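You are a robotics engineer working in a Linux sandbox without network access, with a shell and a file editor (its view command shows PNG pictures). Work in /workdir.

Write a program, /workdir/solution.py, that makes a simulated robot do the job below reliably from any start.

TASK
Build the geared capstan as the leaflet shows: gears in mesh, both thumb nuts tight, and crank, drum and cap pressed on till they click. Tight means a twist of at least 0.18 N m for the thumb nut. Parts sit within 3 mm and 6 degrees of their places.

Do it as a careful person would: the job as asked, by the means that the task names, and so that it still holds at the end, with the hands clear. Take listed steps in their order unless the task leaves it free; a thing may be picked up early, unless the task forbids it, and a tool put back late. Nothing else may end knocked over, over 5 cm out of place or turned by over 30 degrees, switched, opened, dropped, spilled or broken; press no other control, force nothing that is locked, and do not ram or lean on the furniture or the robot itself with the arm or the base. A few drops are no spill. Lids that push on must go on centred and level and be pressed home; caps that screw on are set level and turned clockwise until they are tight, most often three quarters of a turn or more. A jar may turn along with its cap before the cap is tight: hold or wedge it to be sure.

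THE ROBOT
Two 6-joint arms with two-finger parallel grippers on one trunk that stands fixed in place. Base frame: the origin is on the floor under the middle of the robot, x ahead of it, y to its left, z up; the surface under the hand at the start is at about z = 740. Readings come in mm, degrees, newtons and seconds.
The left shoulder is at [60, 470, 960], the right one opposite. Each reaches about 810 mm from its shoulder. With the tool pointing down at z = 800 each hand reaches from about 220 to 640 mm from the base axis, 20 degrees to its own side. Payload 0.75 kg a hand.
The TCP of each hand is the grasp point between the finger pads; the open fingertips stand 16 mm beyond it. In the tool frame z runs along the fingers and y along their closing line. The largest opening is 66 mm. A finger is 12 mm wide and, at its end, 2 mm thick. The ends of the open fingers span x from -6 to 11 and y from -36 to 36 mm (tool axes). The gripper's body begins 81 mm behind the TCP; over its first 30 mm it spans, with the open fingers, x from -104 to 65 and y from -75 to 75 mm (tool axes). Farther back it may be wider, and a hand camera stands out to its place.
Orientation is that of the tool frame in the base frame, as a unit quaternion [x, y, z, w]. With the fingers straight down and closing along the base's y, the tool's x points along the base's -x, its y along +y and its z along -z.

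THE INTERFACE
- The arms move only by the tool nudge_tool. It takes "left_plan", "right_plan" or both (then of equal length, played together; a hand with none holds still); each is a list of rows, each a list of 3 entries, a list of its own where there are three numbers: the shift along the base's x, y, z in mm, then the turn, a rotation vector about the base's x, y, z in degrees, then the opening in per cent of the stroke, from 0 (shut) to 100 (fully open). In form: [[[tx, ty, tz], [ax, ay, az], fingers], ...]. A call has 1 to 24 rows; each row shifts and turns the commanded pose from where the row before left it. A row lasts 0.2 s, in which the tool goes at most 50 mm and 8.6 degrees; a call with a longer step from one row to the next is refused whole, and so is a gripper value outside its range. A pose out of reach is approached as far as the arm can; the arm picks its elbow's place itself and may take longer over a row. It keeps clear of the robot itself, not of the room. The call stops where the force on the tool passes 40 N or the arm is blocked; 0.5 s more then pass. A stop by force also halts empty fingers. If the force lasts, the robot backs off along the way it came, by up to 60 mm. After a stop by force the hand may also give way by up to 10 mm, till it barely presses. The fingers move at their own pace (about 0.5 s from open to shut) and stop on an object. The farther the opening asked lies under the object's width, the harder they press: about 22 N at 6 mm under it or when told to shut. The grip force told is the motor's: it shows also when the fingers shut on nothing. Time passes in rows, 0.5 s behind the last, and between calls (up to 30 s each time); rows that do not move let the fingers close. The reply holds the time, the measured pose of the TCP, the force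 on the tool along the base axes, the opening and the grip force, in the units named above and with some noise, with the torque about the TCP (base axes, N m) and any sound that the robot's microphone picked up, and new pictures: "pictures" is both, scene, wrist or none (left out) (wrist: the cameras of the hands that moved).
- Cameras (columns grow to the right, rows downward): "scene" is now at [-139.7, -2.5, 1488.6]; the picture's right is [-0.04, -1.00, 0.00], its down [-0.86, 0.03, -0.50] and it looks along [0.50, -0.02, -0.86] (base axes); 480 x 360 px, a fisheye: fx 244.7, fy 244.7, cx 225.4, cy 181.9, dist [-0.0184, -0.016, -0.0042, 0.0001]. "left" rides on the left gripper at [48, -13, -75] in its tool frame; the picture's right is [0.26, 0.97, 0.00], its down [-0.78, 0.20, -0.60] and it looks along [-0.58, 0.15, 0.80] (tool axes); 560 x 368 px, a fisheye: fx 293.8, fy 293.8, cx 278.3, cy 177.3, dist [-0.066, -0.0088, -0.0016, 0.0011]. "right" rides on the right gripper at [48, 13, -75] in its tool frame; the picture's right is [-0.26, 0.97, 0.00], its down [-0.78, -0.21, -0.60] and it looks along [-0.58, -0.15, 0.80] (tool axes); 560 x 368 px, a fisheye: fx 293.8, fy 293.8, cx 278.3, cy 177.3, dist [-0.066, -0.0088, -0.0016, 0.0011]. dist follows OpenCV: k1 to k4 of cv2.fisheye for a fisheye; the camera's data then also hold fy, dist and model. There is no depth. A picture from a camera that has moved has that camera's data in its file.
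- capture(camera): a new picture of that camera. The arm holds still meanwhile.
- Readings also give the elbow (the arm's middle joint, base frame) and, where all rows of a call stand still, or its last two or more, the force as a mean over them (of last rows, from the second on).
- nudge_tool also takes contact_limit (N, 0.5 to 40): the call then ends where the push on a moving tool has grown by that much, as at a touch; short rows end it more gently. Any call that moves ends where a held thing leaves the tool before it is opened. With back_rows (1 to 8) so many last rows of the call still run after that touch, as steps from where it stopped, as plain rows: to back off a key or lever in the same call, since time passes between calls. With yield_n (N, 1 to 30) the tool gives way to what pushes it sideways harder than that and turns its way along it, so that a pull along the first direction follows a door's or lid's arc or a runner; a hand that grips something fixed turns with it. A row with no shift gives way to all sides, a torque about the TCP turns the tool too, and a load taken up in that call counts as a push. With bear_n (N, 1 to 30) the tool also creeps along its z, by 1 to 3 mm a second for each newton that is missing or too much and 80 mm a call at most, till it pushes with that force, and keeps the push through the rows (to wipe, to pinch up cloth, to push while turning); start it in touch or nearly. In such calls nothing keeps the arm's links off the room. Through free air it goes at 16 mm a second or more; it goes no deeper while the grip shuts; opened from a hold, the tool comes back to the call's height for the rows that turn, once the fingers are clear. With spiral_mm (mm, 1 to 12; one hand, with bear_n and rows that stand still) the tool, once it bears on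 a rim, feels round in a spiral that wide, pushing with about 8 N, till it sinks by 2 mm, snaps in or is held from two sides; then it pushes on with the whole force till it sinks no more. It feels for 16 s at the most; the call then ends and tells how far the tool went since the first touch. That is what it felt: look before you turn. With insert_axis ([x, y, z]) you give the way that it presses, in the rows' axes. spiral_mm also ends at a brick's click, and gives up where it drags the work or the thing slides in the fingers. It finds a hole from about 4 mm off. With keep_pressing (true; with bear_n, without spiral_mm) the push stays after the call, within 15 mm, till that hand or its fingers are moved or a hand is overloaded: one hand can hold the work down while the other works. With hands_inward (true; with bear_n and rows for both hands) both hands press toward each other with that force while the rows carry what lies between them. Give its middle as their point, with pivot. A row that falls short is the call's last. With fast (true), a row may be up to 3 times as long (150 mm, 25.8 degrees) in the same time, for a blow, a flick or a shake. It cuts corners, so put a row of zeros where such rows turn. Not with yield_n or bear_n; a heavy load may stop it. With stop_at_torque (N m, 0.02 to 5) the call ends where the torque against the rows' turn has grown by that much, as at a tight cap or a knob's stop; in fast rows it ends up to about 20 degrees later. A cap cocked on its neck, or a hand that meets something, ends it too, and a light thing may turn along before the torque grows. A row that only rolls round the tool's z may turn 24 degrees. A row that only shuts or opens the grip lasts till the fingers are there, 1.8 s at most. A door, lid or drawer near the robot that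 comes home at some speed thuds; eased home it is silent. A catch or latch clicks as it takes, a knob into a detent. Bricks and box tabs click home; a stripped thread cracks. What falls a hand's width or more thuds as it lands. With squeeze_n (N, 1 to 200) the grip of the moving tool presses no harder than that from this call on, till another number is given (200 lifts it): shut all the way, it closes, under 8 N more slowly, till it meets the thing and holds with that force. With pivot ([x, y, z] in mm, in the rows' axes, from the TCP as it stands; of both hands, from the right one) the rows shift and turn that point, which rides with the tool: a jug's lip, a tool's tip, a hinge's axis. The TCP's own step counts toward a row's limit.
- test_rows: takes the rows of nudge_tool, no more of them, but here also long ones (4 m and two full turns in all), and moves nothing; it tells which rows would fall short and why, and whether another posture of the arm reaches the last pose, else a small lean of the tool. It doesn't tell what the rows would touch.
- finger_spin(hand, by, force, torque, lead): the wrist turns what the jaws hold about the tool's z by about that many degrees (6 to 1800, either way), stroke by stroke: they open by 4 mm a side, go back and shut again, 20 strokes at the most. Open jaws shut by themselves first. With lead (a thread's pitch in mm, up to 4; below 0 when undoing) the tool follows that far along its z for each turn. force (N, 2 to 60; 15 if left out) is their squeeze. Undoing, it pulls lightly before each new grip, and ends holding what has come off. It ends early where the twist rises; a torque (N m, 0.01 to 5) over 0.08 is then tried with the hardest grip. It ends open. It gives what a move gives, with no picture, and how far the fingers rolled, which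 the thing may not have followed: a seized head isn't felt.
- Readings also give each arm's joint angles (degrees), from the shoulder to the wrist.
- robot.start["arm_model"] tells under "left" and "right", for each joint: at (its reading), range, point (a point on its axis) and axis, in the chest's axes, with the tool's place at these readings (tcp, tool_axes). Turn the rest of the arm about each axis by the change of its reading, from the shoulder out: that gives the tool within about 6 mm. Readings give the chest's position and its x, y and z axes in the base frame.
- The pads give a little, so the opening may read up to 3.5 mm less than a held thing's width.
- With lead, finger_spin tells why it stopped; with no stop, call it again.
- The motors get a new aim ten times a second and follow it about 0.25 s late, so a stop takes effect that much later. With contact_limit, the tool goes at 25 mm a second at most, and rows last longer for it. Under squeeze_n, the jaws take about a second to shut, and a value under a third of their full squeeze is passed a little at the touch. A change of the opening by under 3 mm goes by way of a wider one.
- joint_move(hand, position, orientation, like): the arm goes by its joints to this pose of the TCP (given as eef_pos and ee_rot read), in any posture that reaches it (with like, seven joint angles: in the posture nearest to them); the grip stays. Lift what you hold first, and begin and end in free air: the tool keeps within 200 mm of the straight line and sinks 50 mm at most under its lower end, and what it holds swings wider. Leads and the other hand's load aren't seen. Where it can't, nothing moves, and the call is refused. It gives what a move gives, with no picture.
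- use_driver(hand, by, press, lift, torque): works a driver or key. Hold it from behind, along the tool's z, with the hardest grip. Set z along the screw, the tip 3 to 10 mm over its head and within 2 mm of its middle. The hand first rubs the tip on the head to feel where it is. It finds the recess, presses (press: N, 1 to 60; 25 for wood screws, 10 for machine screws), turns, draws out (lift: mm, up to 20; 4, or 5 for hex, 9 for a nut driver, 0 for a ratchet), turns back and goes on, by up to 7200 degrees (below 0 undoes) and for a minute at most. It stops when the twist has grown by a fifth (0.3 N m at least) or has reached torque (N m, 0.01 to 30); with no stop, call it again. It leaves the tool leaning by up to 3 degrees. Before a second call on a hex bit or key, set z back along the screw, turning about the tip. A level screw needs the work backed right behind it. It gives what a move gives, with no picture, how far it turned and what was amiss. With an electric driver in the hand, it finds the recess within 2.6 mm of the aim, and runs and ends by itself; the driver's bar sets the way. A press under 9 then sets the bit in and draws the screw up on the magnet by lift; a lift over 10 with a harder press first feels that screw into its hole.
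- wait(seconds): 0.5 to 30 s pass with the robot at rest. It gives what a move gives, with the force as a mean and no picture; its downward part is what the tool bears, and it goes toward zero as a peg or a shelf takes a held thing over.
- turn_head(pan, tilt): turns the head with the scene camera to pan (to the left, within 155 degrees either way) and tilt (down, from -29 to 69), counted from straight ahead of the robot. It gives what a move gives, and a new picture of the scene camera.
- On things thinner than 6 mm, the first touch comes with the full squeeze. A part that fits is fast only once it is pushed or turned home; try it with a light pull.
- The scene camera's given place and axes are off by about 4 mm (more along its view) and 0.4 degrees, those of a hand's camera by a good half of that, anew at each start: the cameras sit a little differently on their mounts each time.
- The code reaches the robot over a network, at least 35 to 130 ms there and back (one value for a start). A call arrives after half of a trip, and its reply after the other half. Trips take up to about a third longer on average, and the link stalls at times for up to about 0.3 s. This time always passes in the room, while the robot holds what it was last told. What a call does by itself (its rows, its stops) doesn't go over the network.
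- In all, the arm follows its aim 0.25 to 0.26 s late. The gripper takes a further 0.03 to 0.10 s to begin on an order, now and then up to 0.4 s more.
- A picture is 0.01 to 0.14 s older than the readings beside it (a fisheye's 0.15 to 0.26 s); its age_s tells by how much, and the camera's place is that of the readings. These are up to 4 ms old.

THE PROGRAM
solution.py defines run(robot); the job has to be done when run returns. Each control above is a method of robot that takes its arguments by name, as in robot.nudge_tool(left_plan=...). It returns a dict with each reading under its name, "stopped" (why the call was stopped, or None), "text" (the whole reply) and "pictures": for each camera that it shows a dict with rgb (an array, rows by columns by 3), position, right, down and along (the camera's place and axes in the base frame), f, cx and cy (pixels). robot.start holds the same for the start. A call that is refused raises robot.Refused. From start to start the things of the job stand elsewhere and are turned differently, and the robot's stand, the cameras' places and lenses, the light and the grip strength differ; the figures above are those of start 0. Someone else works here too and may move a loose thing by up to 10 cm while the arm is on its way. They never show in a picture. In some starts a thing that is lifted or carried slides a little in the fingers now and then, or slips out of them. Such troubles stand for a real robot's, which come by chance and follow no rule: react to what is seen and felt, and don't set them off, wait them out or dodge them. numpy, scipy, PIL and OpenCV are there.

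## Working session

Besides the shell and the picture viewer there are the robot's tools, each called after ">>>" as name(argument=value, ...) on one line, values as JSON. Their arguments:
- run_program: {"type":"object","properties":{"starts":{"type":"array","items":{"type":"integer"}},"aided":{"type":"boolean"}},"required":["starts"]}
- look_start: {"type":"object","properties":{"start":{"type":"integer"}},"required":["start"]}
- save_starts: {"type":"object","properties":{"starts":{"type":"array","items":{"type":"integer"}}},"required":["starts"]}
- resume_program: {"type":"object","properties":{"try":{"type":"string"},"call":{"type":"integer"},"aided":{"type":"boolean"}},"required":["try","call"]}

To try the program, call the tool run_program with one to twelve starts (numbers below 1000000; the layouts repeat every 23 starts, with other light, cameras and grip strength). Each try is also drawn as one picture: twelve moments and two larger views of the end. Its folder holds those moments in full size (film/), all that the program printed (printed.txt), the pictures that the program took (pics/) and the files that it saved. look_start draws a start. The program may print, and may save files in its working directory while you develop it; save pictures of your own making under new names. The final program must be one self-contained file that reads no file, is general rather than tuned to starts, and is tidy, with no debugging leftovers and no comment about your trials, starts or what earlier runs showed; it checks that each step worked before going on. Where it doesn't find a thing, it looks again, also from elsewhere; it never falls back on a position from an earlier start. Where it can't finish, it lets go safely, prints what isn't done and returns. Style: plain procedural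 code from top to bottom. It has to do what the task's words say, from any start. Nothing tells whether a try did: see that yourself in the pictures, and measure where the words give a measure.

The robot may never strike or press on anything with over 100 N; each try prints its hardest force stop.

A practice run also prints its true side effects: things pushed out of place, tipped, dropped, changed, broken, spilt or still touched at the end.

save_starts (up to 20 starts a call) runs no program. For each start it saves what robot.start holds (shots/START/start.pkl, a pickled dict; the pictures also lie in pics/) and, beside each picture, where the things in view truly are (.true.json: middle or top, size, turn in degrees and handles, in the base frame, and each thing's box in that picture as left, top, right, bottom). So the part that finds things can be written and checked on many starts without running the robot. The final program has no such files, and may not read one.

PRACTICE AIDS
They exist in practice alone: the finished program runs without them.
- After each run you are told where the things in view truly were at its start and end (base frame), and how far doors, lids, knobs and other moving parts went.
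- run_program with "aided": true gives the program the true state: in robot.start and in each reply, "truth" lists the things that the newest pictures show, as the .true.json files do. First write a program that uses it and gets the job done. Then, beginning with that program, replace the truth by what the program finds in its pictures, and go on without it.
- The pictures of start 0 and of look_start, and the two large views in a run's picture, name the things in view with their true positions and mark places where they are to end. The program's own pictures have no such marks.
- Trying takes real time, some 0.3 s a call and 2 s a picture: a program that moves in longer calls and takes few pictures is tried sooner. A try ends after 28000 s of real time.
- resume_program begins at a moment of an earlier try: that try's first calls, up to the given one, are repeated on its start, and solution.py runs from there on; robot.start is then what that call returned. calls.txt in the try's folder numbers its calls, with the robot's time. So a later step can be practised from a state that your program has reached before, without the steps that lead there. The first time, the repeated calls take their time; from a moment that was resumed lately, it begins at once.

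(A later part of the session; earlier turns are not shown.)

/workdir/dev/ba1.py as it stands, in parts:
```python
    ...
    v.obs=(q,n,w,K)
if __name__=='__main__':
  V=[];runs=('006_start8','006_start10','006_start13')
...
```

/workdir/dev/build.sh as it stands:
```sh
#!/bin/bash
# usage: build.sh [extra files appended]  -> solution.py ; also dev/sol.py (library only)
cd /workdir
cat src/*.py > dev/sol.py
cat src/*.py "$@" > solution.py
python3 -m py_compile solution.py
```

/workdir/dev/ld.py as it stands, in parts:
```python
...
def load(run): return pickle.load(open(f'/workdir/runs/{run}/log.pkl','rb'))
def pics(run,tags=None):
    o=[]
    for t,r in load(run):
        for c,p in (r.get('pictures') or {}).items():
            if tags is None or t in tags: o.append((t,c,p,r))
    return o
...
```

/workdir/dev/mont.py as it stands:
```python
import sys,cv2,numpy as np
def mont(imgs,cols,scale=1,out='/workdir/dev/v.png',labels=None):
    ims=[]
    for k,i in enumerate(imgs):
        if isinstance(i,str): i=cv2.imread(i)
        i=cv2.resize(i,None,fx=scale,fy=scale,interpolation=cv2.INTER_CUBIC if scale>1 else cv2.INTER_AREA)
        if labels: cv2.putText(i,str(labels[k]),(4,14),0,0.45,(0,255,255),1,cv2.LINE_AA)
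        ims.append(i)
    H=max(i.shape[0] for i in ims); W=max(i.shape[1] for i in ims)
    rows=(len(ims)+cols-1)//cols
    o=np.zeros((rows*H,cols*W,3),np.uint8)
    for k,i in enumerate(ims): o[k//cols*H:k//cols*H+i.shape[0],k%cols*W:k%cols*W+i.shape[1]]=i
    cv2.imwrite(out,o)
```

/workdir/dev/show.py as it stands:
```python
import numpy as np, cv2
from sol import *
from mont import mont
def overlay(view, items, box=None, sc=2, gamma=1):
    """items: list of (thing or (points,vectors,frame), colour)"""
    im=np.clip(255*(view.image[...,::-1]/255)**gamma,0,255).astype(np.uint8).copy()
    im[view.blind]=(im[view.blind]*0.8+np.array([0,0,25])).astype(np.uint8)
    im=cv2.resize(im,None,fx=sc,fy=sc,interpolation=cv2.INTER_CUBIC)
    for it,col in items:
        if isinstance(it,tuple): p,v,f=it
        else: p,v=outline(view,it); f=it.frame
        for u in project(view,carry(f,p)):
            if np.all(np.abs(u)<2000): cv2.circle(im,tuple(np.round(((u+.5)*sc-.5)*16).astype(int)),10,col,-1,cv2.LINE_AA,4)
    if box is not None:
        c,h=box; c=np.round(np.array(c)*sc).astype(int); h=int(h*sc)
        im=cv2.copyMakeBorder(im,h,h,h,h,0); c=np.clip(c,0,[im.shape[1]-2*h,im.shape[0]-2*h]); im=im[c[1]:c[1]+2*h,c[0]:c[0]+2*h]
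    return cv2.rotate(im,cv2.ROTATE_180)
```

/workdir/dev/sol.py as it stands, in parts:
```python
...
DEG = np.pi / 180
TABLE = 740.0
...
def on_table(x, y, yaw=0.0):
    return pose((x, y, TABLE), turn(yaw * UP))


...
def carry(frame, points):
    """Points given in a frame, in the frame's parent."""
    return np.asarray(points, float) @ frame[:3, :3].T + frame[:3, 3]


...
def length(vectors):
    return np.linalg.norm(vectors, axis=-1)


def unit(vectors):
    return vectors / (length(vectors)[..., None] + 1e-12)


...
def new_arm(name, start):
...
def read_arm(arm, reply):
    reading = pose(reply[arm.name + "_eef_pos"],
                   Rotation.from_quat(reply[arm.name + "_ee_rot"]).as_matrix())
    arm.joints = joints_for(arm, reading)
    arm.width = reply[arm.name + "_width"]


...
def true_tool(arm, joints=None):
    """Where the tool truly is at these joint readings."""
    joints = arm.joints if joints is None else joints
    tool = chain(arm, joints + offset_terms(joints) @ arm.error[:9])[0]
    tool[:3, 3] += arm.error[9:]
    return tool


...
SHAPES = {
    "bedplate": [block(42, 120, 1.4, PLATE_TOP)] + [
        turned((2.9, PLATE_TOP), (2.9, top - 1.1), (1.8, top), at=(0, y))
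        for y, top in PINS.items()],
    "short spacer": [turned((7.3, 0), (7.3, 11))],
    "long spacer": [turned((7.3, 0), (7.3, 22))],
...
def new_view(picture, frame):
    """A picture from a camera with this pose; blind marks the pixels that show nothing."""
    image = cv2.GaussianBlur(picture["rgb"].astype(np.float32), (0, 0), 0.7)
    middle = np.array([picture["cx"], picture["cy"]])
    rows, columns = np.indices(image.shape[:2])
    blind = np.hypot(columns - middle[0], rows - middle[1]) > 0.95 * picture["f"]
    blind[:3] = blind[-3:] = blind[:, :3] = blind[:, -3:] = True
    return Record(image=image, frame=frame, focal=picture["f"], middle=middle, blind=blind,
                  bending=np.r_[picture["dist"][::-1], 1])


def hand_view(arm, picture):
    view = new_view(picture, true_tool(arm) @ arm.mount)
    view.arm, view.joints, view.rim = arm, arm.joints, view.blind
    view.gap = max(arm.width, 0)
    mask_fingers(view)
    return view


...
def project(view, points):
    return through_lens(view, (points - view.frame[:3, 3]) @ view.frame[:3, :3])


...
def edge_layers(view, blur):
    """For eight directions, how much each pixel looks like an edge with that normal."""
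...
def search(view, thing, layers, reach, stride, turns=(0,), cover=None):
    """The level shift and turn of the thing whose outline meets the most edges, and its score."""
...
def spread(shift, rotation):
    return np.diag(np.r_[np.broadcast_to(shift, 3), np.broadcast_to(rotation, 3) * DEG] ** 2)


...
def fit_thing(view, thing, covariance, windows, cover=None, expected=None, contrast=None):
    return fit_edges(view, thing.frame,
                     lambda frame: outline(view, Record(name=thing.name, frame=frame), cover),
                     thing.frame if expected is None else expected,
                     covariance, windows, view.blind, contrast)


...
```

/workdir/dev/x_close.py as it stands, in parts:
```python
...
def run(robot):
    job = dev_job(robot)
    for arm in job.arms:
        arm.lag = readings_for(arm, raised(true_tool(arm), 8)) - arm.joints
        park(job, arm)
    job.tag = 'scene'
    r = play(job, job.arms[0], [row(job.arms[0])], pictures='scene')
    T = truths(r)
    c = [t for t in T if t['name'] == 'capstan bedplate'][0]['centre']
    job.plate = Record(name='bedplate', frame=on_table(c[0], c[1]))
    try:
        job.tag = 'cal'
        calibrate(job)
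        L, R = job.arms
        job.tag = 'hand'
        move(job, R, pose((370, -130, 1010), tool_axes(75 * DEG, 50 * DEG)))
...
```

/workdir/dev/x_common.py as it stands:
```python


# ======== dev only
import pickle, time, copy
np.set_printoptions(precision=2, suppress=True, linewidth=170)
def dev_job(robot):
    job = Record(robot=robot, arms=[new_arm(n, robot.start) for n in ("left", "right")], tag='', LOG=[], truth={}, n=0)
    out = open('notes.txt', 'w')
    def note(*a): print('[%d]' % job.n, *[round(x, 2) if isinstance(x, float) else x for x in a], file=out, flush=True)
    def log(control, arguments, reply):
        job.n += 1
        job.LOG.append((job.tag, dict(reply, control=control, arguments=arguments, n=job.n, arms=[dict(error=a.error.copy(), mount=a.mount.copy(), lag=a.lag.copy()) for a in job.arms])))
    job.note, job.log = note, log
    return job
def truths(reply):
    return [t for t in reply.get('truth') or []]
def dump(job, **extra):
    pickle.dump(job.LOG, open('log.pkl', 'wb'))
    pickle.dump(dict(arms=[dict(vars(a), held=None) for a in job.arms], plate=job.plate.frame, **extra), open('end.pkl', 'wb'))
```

>>> run_program(starts=[9,2], aided=true)

```text
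start 9: the program crashed; ended at 6 s after 3 calls; force stops 0; side effects: none; picture: runs/010_start9/film.png
truly, at the start (base frame, mm): drive pinion middle [599.0, 80.0, 766.0], turned -143.0 degrees; double gear middle [384.0, 366.0, 750.0], turned -48.0 degrees; double gear middle [309.0, -92.0, 750.0], turned 174.0 degrees; output gear middle [544.0, -83.0, 755.0], turned -48.0 degrees; short spacer middle [339.0, 94.0, 745.0], turned -101.0 degrees; long spacer middle [274.0, 324.0, 751.0], turned 159.0 degrees; bridge pillar middle [647.0, 307.0, 757.0], turned -96.0 degrees; bridge pillar middle [265.0, 369.0, 757.0], turned -38.0 degrees; bridge bar middle [271.0, 171.0, 744.0], turned -91.0 degrees; thumb nut middle [355.0, -164.0, 747.0], turned -158.0 degrees; thumb nut middle [244.0, -82.0, 747.0], turned -165.0 degrees; hand crank middle [416.0, -103.0, 754.0], turned -101.0 degrees; capstan drum middle [536.0, -160.0, 763.0], turned 116.0 degrees; drum cap middle [418.0, -331.0, 748.0], turned 167.0 degrees; capstan bedplate middle [445.0, 100.0, 775.0], turned -90.0 degrees; launch battery middle [345.0, -370.0, 750.0], turned -86.0 degrees
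truly, at the end (base frame, mm): drive pinion middle [599.0, 80.0, 766.0], turned -143.0 degrees; double gear middle [384.0, 366.0, 750.0], turned -48.0 degrees; double gear middle [309.0, -92.0, 750.0], turned 174.0 degrees; output gear middle [544.0, -83.0, 755.0], turned -48.0 degrees; short spacer middle [339.0, 94.0, 745.0], turned -101.0 degrees; long spacer middle [274.0, 324.0, 751.0], turned 159.0 degrees; bridge pillar middle [647.0, 307.0, 757.0], turned -96.0 degrees; bridge pillar middle [265.0, 369.0, 757.0], turned -38.0 degrees; bridge bar middle [271.0, 171.0, 744.0], turned -91.0 degrees; thumb nut middle [355.0, -164.0, 747.0], turned -158.0 degrees; thumb nut middle [244.0, -82.0, 747.0], turned -165.0 degrees; hand crank middle [416.0, -103.0, 754.0], turned -101.0 degrees; capstan drum middle [536.0, -160.0, 763.0], turned 116.0 degrees; drum cap middle [418.0, -331.0, 748.0], turned 167.0 degrees; steering servo middle [265.0, -450.0, 753.0], turned -82.0 degrees; launch motor middle [270.0, -361.0, 750.0], turned -96.0 degrees
Traceback (most recent call last):
  File "solution.py", line 735, in run
    c = [t for t in T if t['name'] == 'capstan bedplate'][0]['centre']
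        ~~~~~~~~~~~~~~~~~~~~~~~~~~~~~~~~~~~~~~~~~~~~~~~~~^^^
IndexError: list index out of range

start 2: the program crashed; ended at 6 s after 3 calls; force stops 0; side effects: none; picture: runs/010_start2/film.png
truly, at the start (base frame, mm): drive pinion middle [497.0, 288.0, 766.0], turned -27.0 degrees; double gear middle [586.0, 37.0, 750.0], turned 23.0 degrees; double gear middle [575.0, -156.0, 750.0], turned 116.0 degrees; output gear middle [537.0, -49.0, 755.0], turned 156.0 degrees; short spacer middle [294.0, 368.0, 745.0], turned 154.0 degrees; long spacer middle [525.0, 127.0, 751.0], turned 17.0 degrees; bridge pillar middle [575.0, 297.0, 757.0], turned 3.0 degrees; bridge pillar middle [441.0, 355.0, 757.0], turned 34.0 degrees; bridge bar middle [286.0, 158.0, 744.0], turned -100.0 degrees; thumb nut middle [238.0, -229.0, 747.0], turned -79.0 degrees; thumb nut middle [260.0, -129.0, 747.0], turned -162.0 degrees; hand crank middle [416.0, -302.0, 754.0], turned -121.0 degrees; capstan drum middle [393.0, -169.0, 763.0], turned -64.0 degrees; drum cap middle [599.0, -302.0, 748.0], turned 6.0 degrees; capstan bedplate middle [445.0, 100.0, 775.0], turned -90.0 degrees; launch battery middle [345.0, -370.0, 750.0], turned -86.0 degrees
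truly, at the end (base frame, mm): drive pinion middle [497.0, 288.0, 766.0], turned -27.0 degrees; double gear middle [586.0, 37.0, 750.0], turned 23.0 degrees; double gear middle [575.0, -156.0, 750.0], turned 116.0 degrees; output gear middle [537.0, -49.0, 755.0], turned 156.0 degrees; short spacer middle [294.0, 368.0, 745.0], turned 154.0 degrees; long spacer middle [525.0, 127.0, 751.0], turned 17.0 degrees; bridge pillar middle [575.0, 297.0, 757.0], turned 3.0 degrees; bridge pillar middle [441.0, 355.0, 757.0], turned 34.0 degrees; bridge bar middle [286.0, 158.0, 744.0], turned -100.0 degrees; thumb nut middle [238.0, -229.0, 747.0], turned -79.0 degrees; thumb nut middle [260.0, -129.0, 747.0], turned -162.0 degrees; hand crank middle [416.0, -302.0, 754.0], turned -121.0 degrees; capstan drum middle [393.0, -169.0, 763.0], turned -64.0 degrees; drum cap middle [599.0, -302.0, 748.0], turned 6.0 degrees; steering servo middle [265.0, -450.0, 753.0], turned -82.0 degrees; launch motor middle [270.0, -361.0, 750.0], turned -96.0 degrees
Traceback (most recent call last):
  File "solution.py", line 735, in run
    c = [t for t in T if t['name'] == 'capstan bedplate'][0]['centre']
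        ~~~~~~~~~~~~~~~~~~~~~~~~~~~~~~~~~~~~~~~~~~~~~~~~~^^^
IndexError: list index out of range
```

```bash
cd /workdir; cat >> dev/x_common.py <<'E'
def merged(*replies):
    T = []
    for r in replies:
        T += [t for t in truths(r) if not any(u['name'] == t['name'] and length(np.subtract(u['centre'], t['centre'])) < 5 for u in T)]
    return T
E
sed -i 's/    T = truths(r)/    T = merged(robot.start, r)/' dev/x_close.py; dev/build.sh dev/x_common.py dev/x_close.py
```

```text
(no output)
```

>>> run_program(starts=[9,2], aided=true)

```text
start 9: the program ran to its end; ended at 197 s after 116 calls; force stops 0; side effects: none; picture: runs/011_start9/film.png
truly, at the start (base frame, mm): drive pinion middle [599.0, 80.0, 766.0], turned -143.0 degrees; double gear middle [384.0, 366.0, 750.0], turned -48.0 degrees; double gear middle [309.0, -92.0, 750.0], turned 174.0 degrees; output gear middle [544.0, -83.0, 755.0], turned -48.0 degrees; short spacer middle [339.0, 94.0, 745.0], turned -101.0 degrees; long spacer middle [274.0, 324.0, 751.0], turned 159.0 degrees; bridge pillar middle [647.0, 307.0, 757.0], turned -96.0 degrees; bridge pillar middle [265.0, 369.0, 757.0], turned -38.0 degrees; bridge bar middle [271.0, 171.0, 744.0], turned -91.0 degrees; thumb nut middle [355.0, -164.0, 747.0], turned -158.0 degrees; thumb nut middle [244.0, -82.0, 747.0], turned -165.0 degrees; hand crank middle [416.0, -103.0, 754.0], turned -101.0 degrees; capstan drum middle [536.0, -160.0, 763.0], turned 116.0 degrees; drum cap middle [418.0, -331.0, 748.0], turned 167.0 degrees; capstan bedplate middle [445.0, 100.0, 775.0], turned -90.0 degrees; launch battery middle [345.0, -370.0, 750.0], turned -86.0 degrees
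truly, at the end (base frame, mm): drive pinion middle [599.0, 80.0, 766.0], turned -143.0 degrees; double gear middle [384.0, 366.0, 750.0], turned -48.0 degrees; double gear middle [309.0, -92.0, 750.0], turned 174.0 degrees; output gear middle [544.0, -83.0, 755.0], turned -48.0 degrees; short spacer middle [339.0, 94.0, 745.0], turned -101.0 degrees; long spacer middle [274.0, 324.0, 751.0], turned 159.0 degrees; bridge pillar middle [265.0, 369.0, 757.0], turned -38.0 degrees; bridge bar middle [271.0, 171.0, 744.0], turned -91.0 degrees; thumb nut middle [355.0, -164.0, 747.0], turned -158.0 degrees; thumb nut middle [244.0, -82.0, 747.0], turned -165.0 degrees; hand crank middle [416.0, -103.0, 754.0], turned -101.0 degrees; capstan drum middle [536.0, -160.0, 763.0], turned 116.0 degrees; drum cap middle [418.0, -331.0, 748.0], turned 167.0 degrees; steering servo middle [265.0, -450.0, 753.0], turned -82.0 degrees; launch motor middle [270.0, -361.0, 750.0], turned -96.0 degrees; trim weight middle [345.0, -465.0, 748.0], turned -95.0 degrees

start 2: the program ran to its end; ended at 225 s after 132 calls; force stops 0; side effects: none; picture: runs/011_start2/film.png
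truly, at the start (base frame, mm): drive pinion middle [497.0, 288.0, 766.0], turned -27.0 degrees; double gear middle [586.0, 37.0, 750.0], turned 23.0 degrees; double gear middle [575.0, -156.0, 750.0], turned 116.0 degrees; output gear middle [537.0, -49.0, 755.0], turned 156.0 degrees; short spacer middle [294.0, 368.0, 745.0], turned 154.0 degrees; long spacer middle [525.0, 127.0, 751.0], turned 17.0 degrees; bridge pillar middle [575.0, 297.0, 757.0], turned 3.0 degrees; bridge pillar middle [441.0, 355.0, 757.0], turned 34.0 degrees; bridge bar middle [286.0, 158.0, 744.0], turned -100.0 degrees; thumb nut middle [238.0, -229.0, 747.0], turned -79.0 degrees; thumb nut middle [260.0, -129.0, 747.0], turned -162.0 degrees; hand crank middle [416.0, -302.0, 754.0], turned -121.0 degrees; capstan drum middle [393.0, -169.0, 763.0], turned -64.0 degrees; drum cap middle [599.0, -302.0, 748.0], turned 6.0 degrees; capstan bedplate middle [445.0, 100.0, 775.0], turned -90.0 degrees; launch battery middle [345.0, -370.0, 750.0], turned -86.0 degrees
truly, at the end (base frame, mm): drive pinion middle [497.0, 288.0, 766.0], turned -27.0 degrees; double gear middle [586.0, 37.0, 750.0], turned 23.0 degrees; double gear middle [575.0, -156.0, 750.0], turned 116.0 degrees; output gear middle [537.0, -49.0, 755.0], turned 156.0 degrees; short spacer middle [294.0, 368.0, 745.0], turned 154.0 degrees; bridge pillar middle [575.0, 297.0, 757.0], turned 3.0 degrees; bridge pillar middle [441.0, 355.0, 757.0], turned 34.0 degrees; bridge bar middle [286.0, 158.0, 744.0], turned -100.0 degrees; thumb nut middle [238.0, -229.0, 747.0], turned -79.0 degrees; thumb nut middle [260.0, -129.0, 747.0], turned -162.0 degrees; hand crank middle [416.0, -302.0, 754.0], turned -121.0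 degrees; capstan drum middle [393.0, -169.0, 763.0], turned -64.0 degrees; drum cap middle [599.0, -302.0, 748.0], turned 6.0 degrees; steering servo middle [265.0, -450.0, 753.0], turned -82.0 degrees; launch motor middle [270.0, -361.0, 750.0], turned -96.0 degrees; trim weight middle [345.0, -465.0, 748.0], turned -95.0 degrees
```

```bash
cd /workdir/dev; cat > dv.py <<'E'
from show import *; from ld import *
import pickle,time
np.set_printoptions(precision=2,suppress=True,linewidth=170)
ST=pickle.load(open('/workdir/shots/8/start.pkl','rb'))
KIND={'drive pinion':'pinion','double gear':'blue gear','output gear':'output gear','short spacer':'short spacer','long spacer':'long spacer','bridge pillar':'pillar','bridge bar':'bridge bar','thumb nut':'thumb nut','hand crank':'crank','capstan drum':'drum','drum cap':'cap','capstan bedplate':'bedplate'}
def end(run): return pickle.load(open(f'/workdir/runs/{run}/end.pkl','rb'))
def views(run,test=lambda t:True,final=True):
    E=end(run) if final else None; out=[]
    for t,c,p,r in pics(run):
        if c=='scene' or not test(t): continue
        arm=new_arm(c,ST); a=(E['arms'] if final else r['arms'])[c=='right']; arm.error=a['error']; arm.mount=a['mount']; read_arm(arm,r)
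        v=hand_view(arm,p); v.tag=t; v.reply=r; v.rgb=p['rgb']; out.append(v)
    return out
E
cat > a.py <<'E'
from dv import *
V=views('011_start9',lambda t:t=='hand')
ims=[]
for v in V:
    L=new_arm('left',ST); L.error=end('011_start9')['arms'][0]['error']; read_arm(L,v.reply); T=true_tool(L)
    im=np.clip(255*(v.rgb[...,::-1]/255)**.55,0,255).astype(np.uint8); im=cv2.resize(im,None,fx=2,fy=2,interpolation=cv2.INTER_CUBIC)
    c=np.array([[x,y,z] for x in (-104,65) for y in (-75,75) for z in (-81,-111)],float)
    for i in range(8):
        for j in range(i):
            if (c[i]!=c[j]).sum()==1: cv2.polylines(im,[np.round(project(v,carry(T,np.linspace(c[i],c[j],12)))*2).astype(np.int32)],False,(0,0,255),1)
    cv2.circle(im,tuple(np.round(project(v,carry(T,[48,-13,-75]))*2).astype(int)),4,(0,255,0),-1)
    ims.append(cv2.rotate(im,cv2.ROTATE_180)[:600,290:850])
mont(ims,3)
E
python3 a.py
```

```text
(no output)
```

View /workdir/dev/v.png

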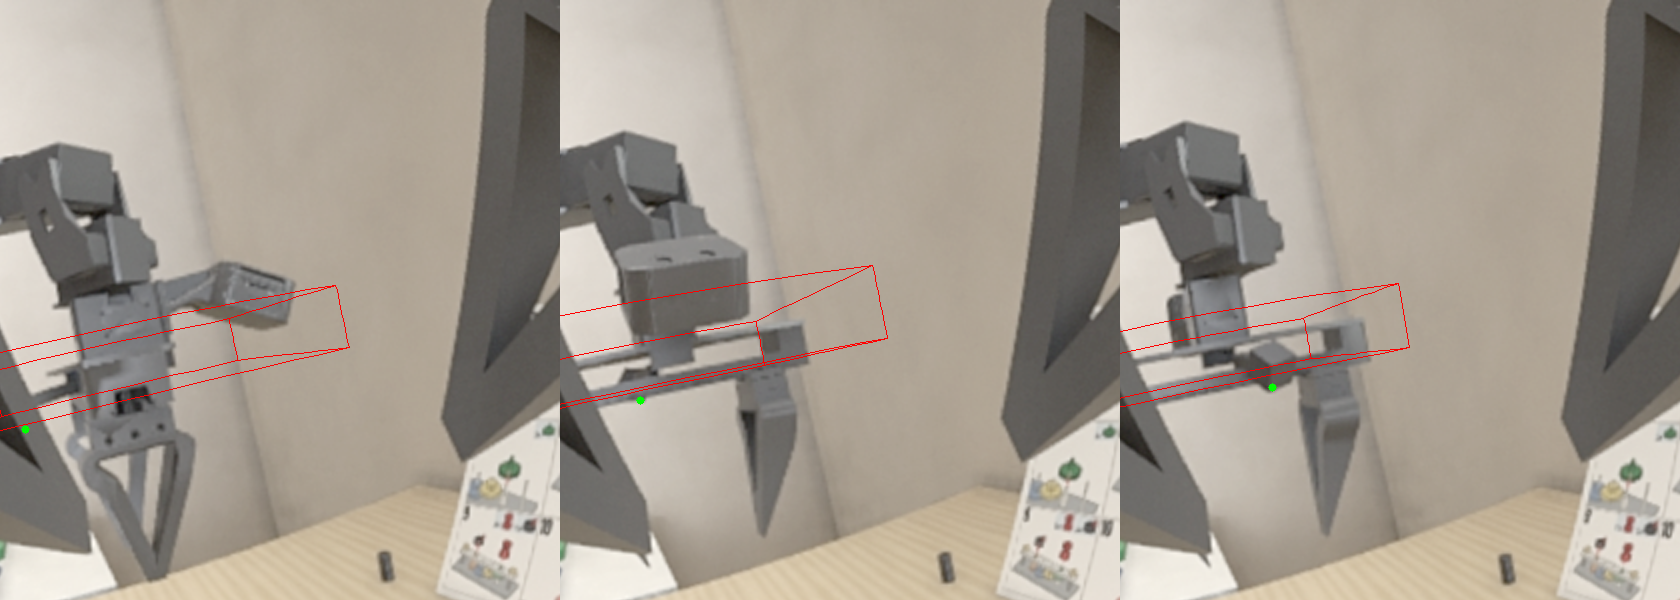

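```bash
cd /workdir/dev; cat > prof0.py <<'E'
from dv import *
def turns_for(k):
    if k in('blue gear','pinion'): return np.arange(0,30,2.5)*DEG
    if k=='output gear': return np.arange(0,15,2.5)*DEG
    if k=='crank': return np.arange(0,360,10)*DEG
    if k=='bridge bar': return np.arange(-3,3.1,1)*DEG
    return (0,)
G={}
for run in ('011_start9','011_start2'):
    for v in views(run,lambda t:t not in('cal','hand','scene')):
        *n,x,y,yaw=v.tag.split(); k=KIND[' '.join(n)]
        th=Record(name=k,frame=on_table(float(x),float(y),(float(yaw)+90)*DEG*(k=='bridge bar')))
        sc,th.frame=search(v,th,edge_layers(v,1),9,1,turns_for(k))
        f=fit_thing(v,th,spread([5,5,1.5],[.3,.3,5]),(5,3,2)); th.frame=f.frame
        G.setdefault(k,[]).append((v,th,f,sc,(run,v.tag),float(yaw)))
if __name__=='__main__':
  ims=[];lab=[]
  for k,l in G.items():
    print(k,[(round(sc,2),round(f.found,2),round(th.frame[2,3]-TABLE,1)) for v,th,f,sc,_,_ in l])
    l2=sorted(l,key=lambda e:length(e[0].frame[:3,3]-e[1].frame[:3,3]))
    for v,th,f,sc,_,_ in l2[:2]:
        u=project(v,carry(th.frame,np.vstack([p.rings.reshape(-1,3) for p in SHAPES[k]]))); h=np.ptp(u,axis=0).max()/2+8
        ims.append(cv2.resize(overlay(v,[(th,(255,0,255))],box=((u.min(0)+u.max(0))/2,h),sc=4,gamma=.7),(300,300),interpolation=cv2.INTER_AREA)); lab.append(k)
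  mont(ims,6,labels=lab)
E
python3 prof0.py | sed 's/np.float64//g; s/np.float32//g'
```

```text
pinion [((0.56), (0.65), (-2.3)), ((0.53), (0.56), (-1.8)), ((0.51), (0.6), (-1.7)), ((0.45), (0.58), (-1.6)), ((0.6), (0.54), (-1.3)), ((0.56), (0.54), (-3.0))]
blue gear [((0.34), (0.72), (-2.6)), ((0.49), (0.67), (-0.8)), ((0.45), (0.62), (-1.1)), ((0.48), (0.69), (-1.8)), ((0.46), (0.72), (-2.3)), ((0.35), (0.69), (-2.4)), ((0.36), (0.66), (-2.1)), ((0.35), (0.65), (-2.1))]
short spacer [((0.89), (0.68), (-0.1)), ((0.55), (0.43), (0.3)), ((0.76), (0.79), (0.0))]
long spacer [((0.68), (0.89), (-0.2)), ((0.58), (0.79), (0.1)), ((0.52), (0.68), (-0.4)), ((0.54), (0.75), (-0.0))]
pillar [((0.88), (1.0), (-1.5)), ((0.89), (1.0), (-2.0)), ((0.88), (1.0), (-1.8)), ((0.9), (1.0), (-1.0))]
bridge bar [((0.62), (0.97), (-5.3)), ((0.59), (0.96), (-5.8))]
output gear [((0.44), (0.82), (-2.0)), ((0.48), (0.83), (-1.6)), ((0.45), (0.82), (-1.7)), ((0.41), (0.78), (-2.0)), ((0.39), (0.74), (-1.9)), ((0.42), (0.79), (-1.9))]
thumb nut [((0.71), (0.77), (-1.1)), ((0.68), (0.91), (-1.0)), ((0.77), (0.88), (-1.2)), ((0.8), (0.91), (-1.7))]
crank [((0.87), (0.94), (-1.5)), ((0.85), (0.9), (-1.2)), ((0.86), (0.9), (-1.3)), ((0.86), (0.93), (-1.9))]
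drum [((0.37), (0.24), (-0.2)), ((0.43), (0.5), (-2.5)), ((0.51), (0.54), (-2.2)), ((0.48), (0.24), (0.4)), ((0.46), (0.48), (-3.8)), ((0.51), (0.52), (-3.5))]
cap [((0.48), (0.41), (0.1)), ((0.38), (0.34), (0.4)), ((0.54), (0.4), (-0.4)), ((0.57), (0.78), (1.8))]
```

View /workdir/dev/v.png

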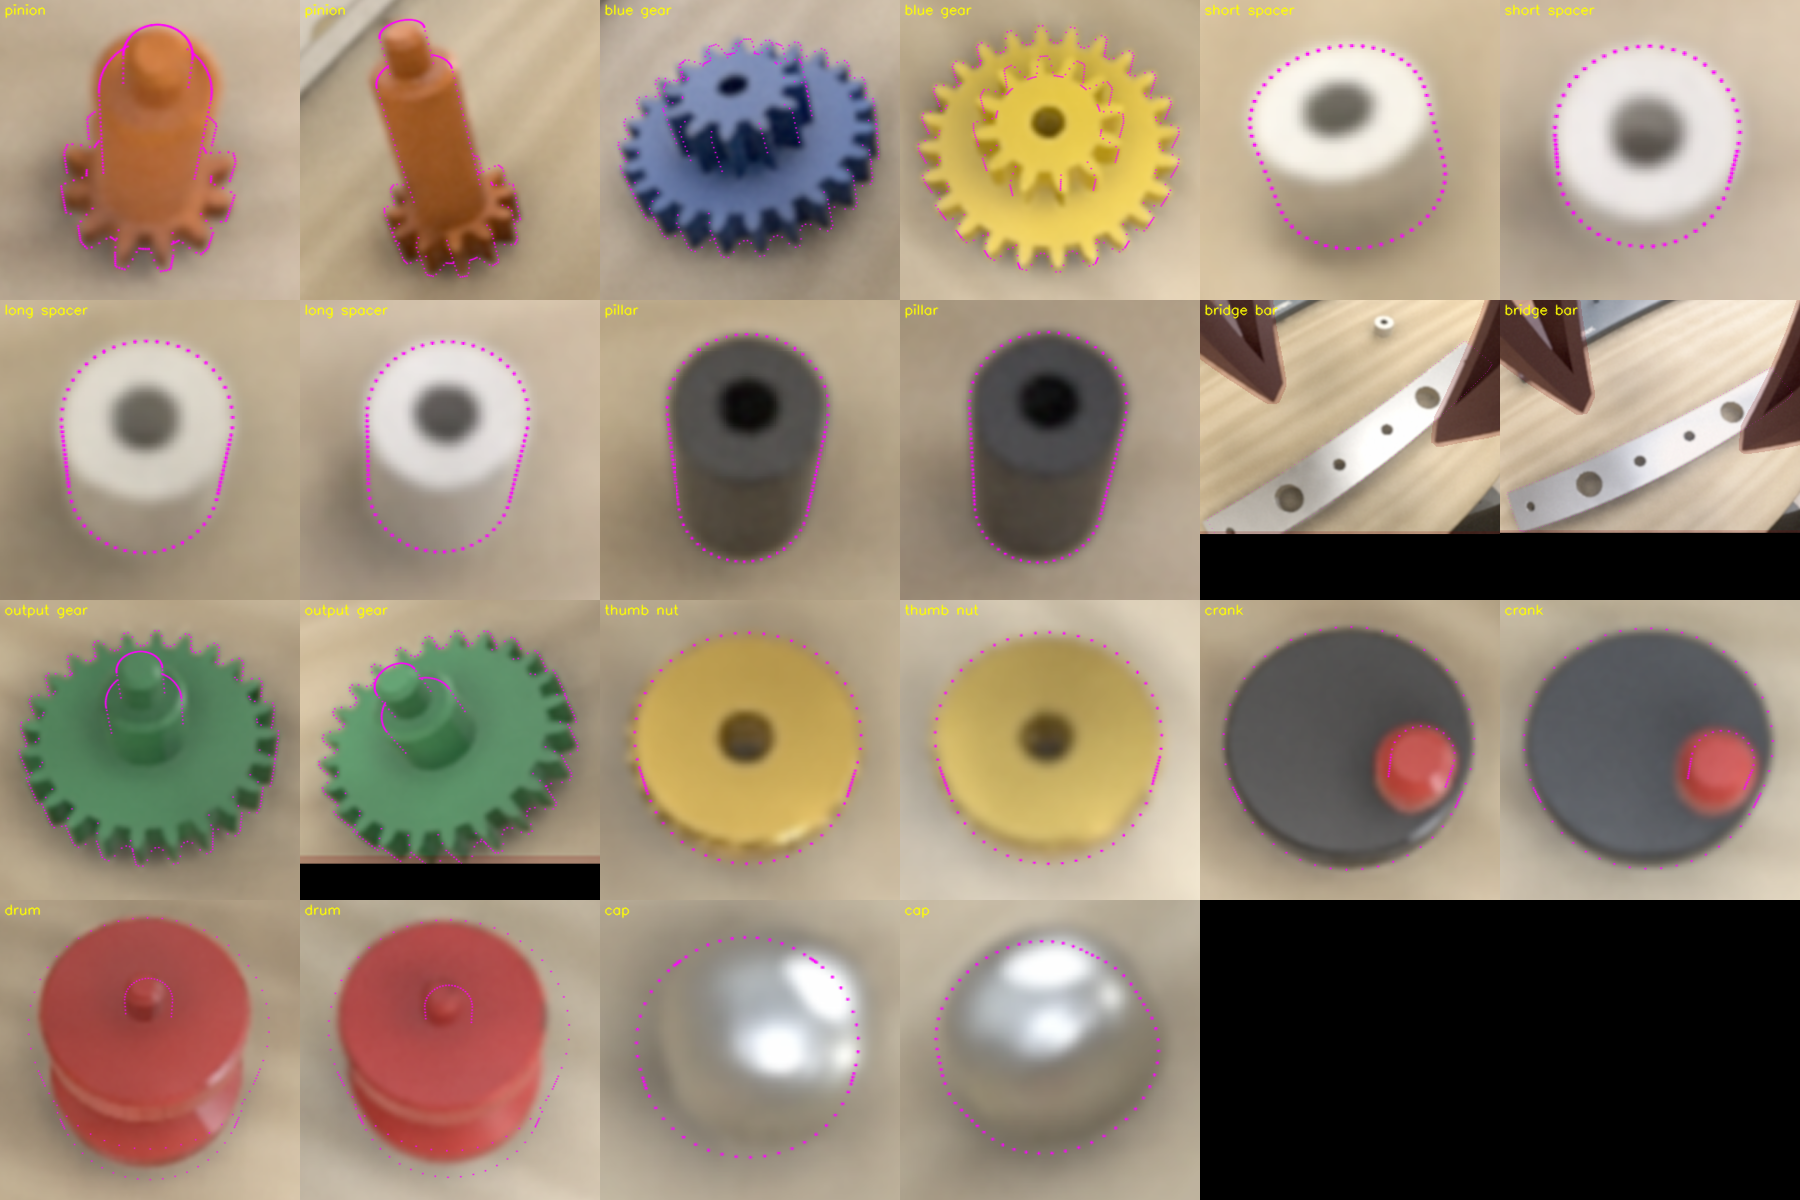

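```bash
cd /workdir/dev; cat > a.py <<'E'
from dv import *
ims=[];lab=[]
for run in ('011_start9','011_start2'):
  for v in views(run,lambda t:t not in('cal','hand','scene')):
    *n,x,y,yaw=v.tag.split(); k=KIND[' '.join(n)]
    th=Record(name=k,frame=on_table(float(x),float(y)))
    d=v.frame[:3,3]-th.frame[:3,3]; el=np.degrees(np.arcsin(unit(d)[2]))
    if el>60 or k in ('bridge bar','pillar') or lab.count(k)>=(4 if k=='cap' else 2): continue
    u=project(v,carry(th.frame,np.vstack([p.rings.reshape(-1,3) for p in SHAPES[k]]))); h=np.ptp(u,axis=0).max()/2+8
    ims.append(cv2.resize(overlay(v,[],box=((u.min(0)+u.max(0))/2,h),sc=4,gamma=.8),(300,300),interpolation=cv2.INTER_AREA)); lab.append(k)
mont(ims,6,labels=lab)
E
python3 a.py
```

```text
(no output)
```

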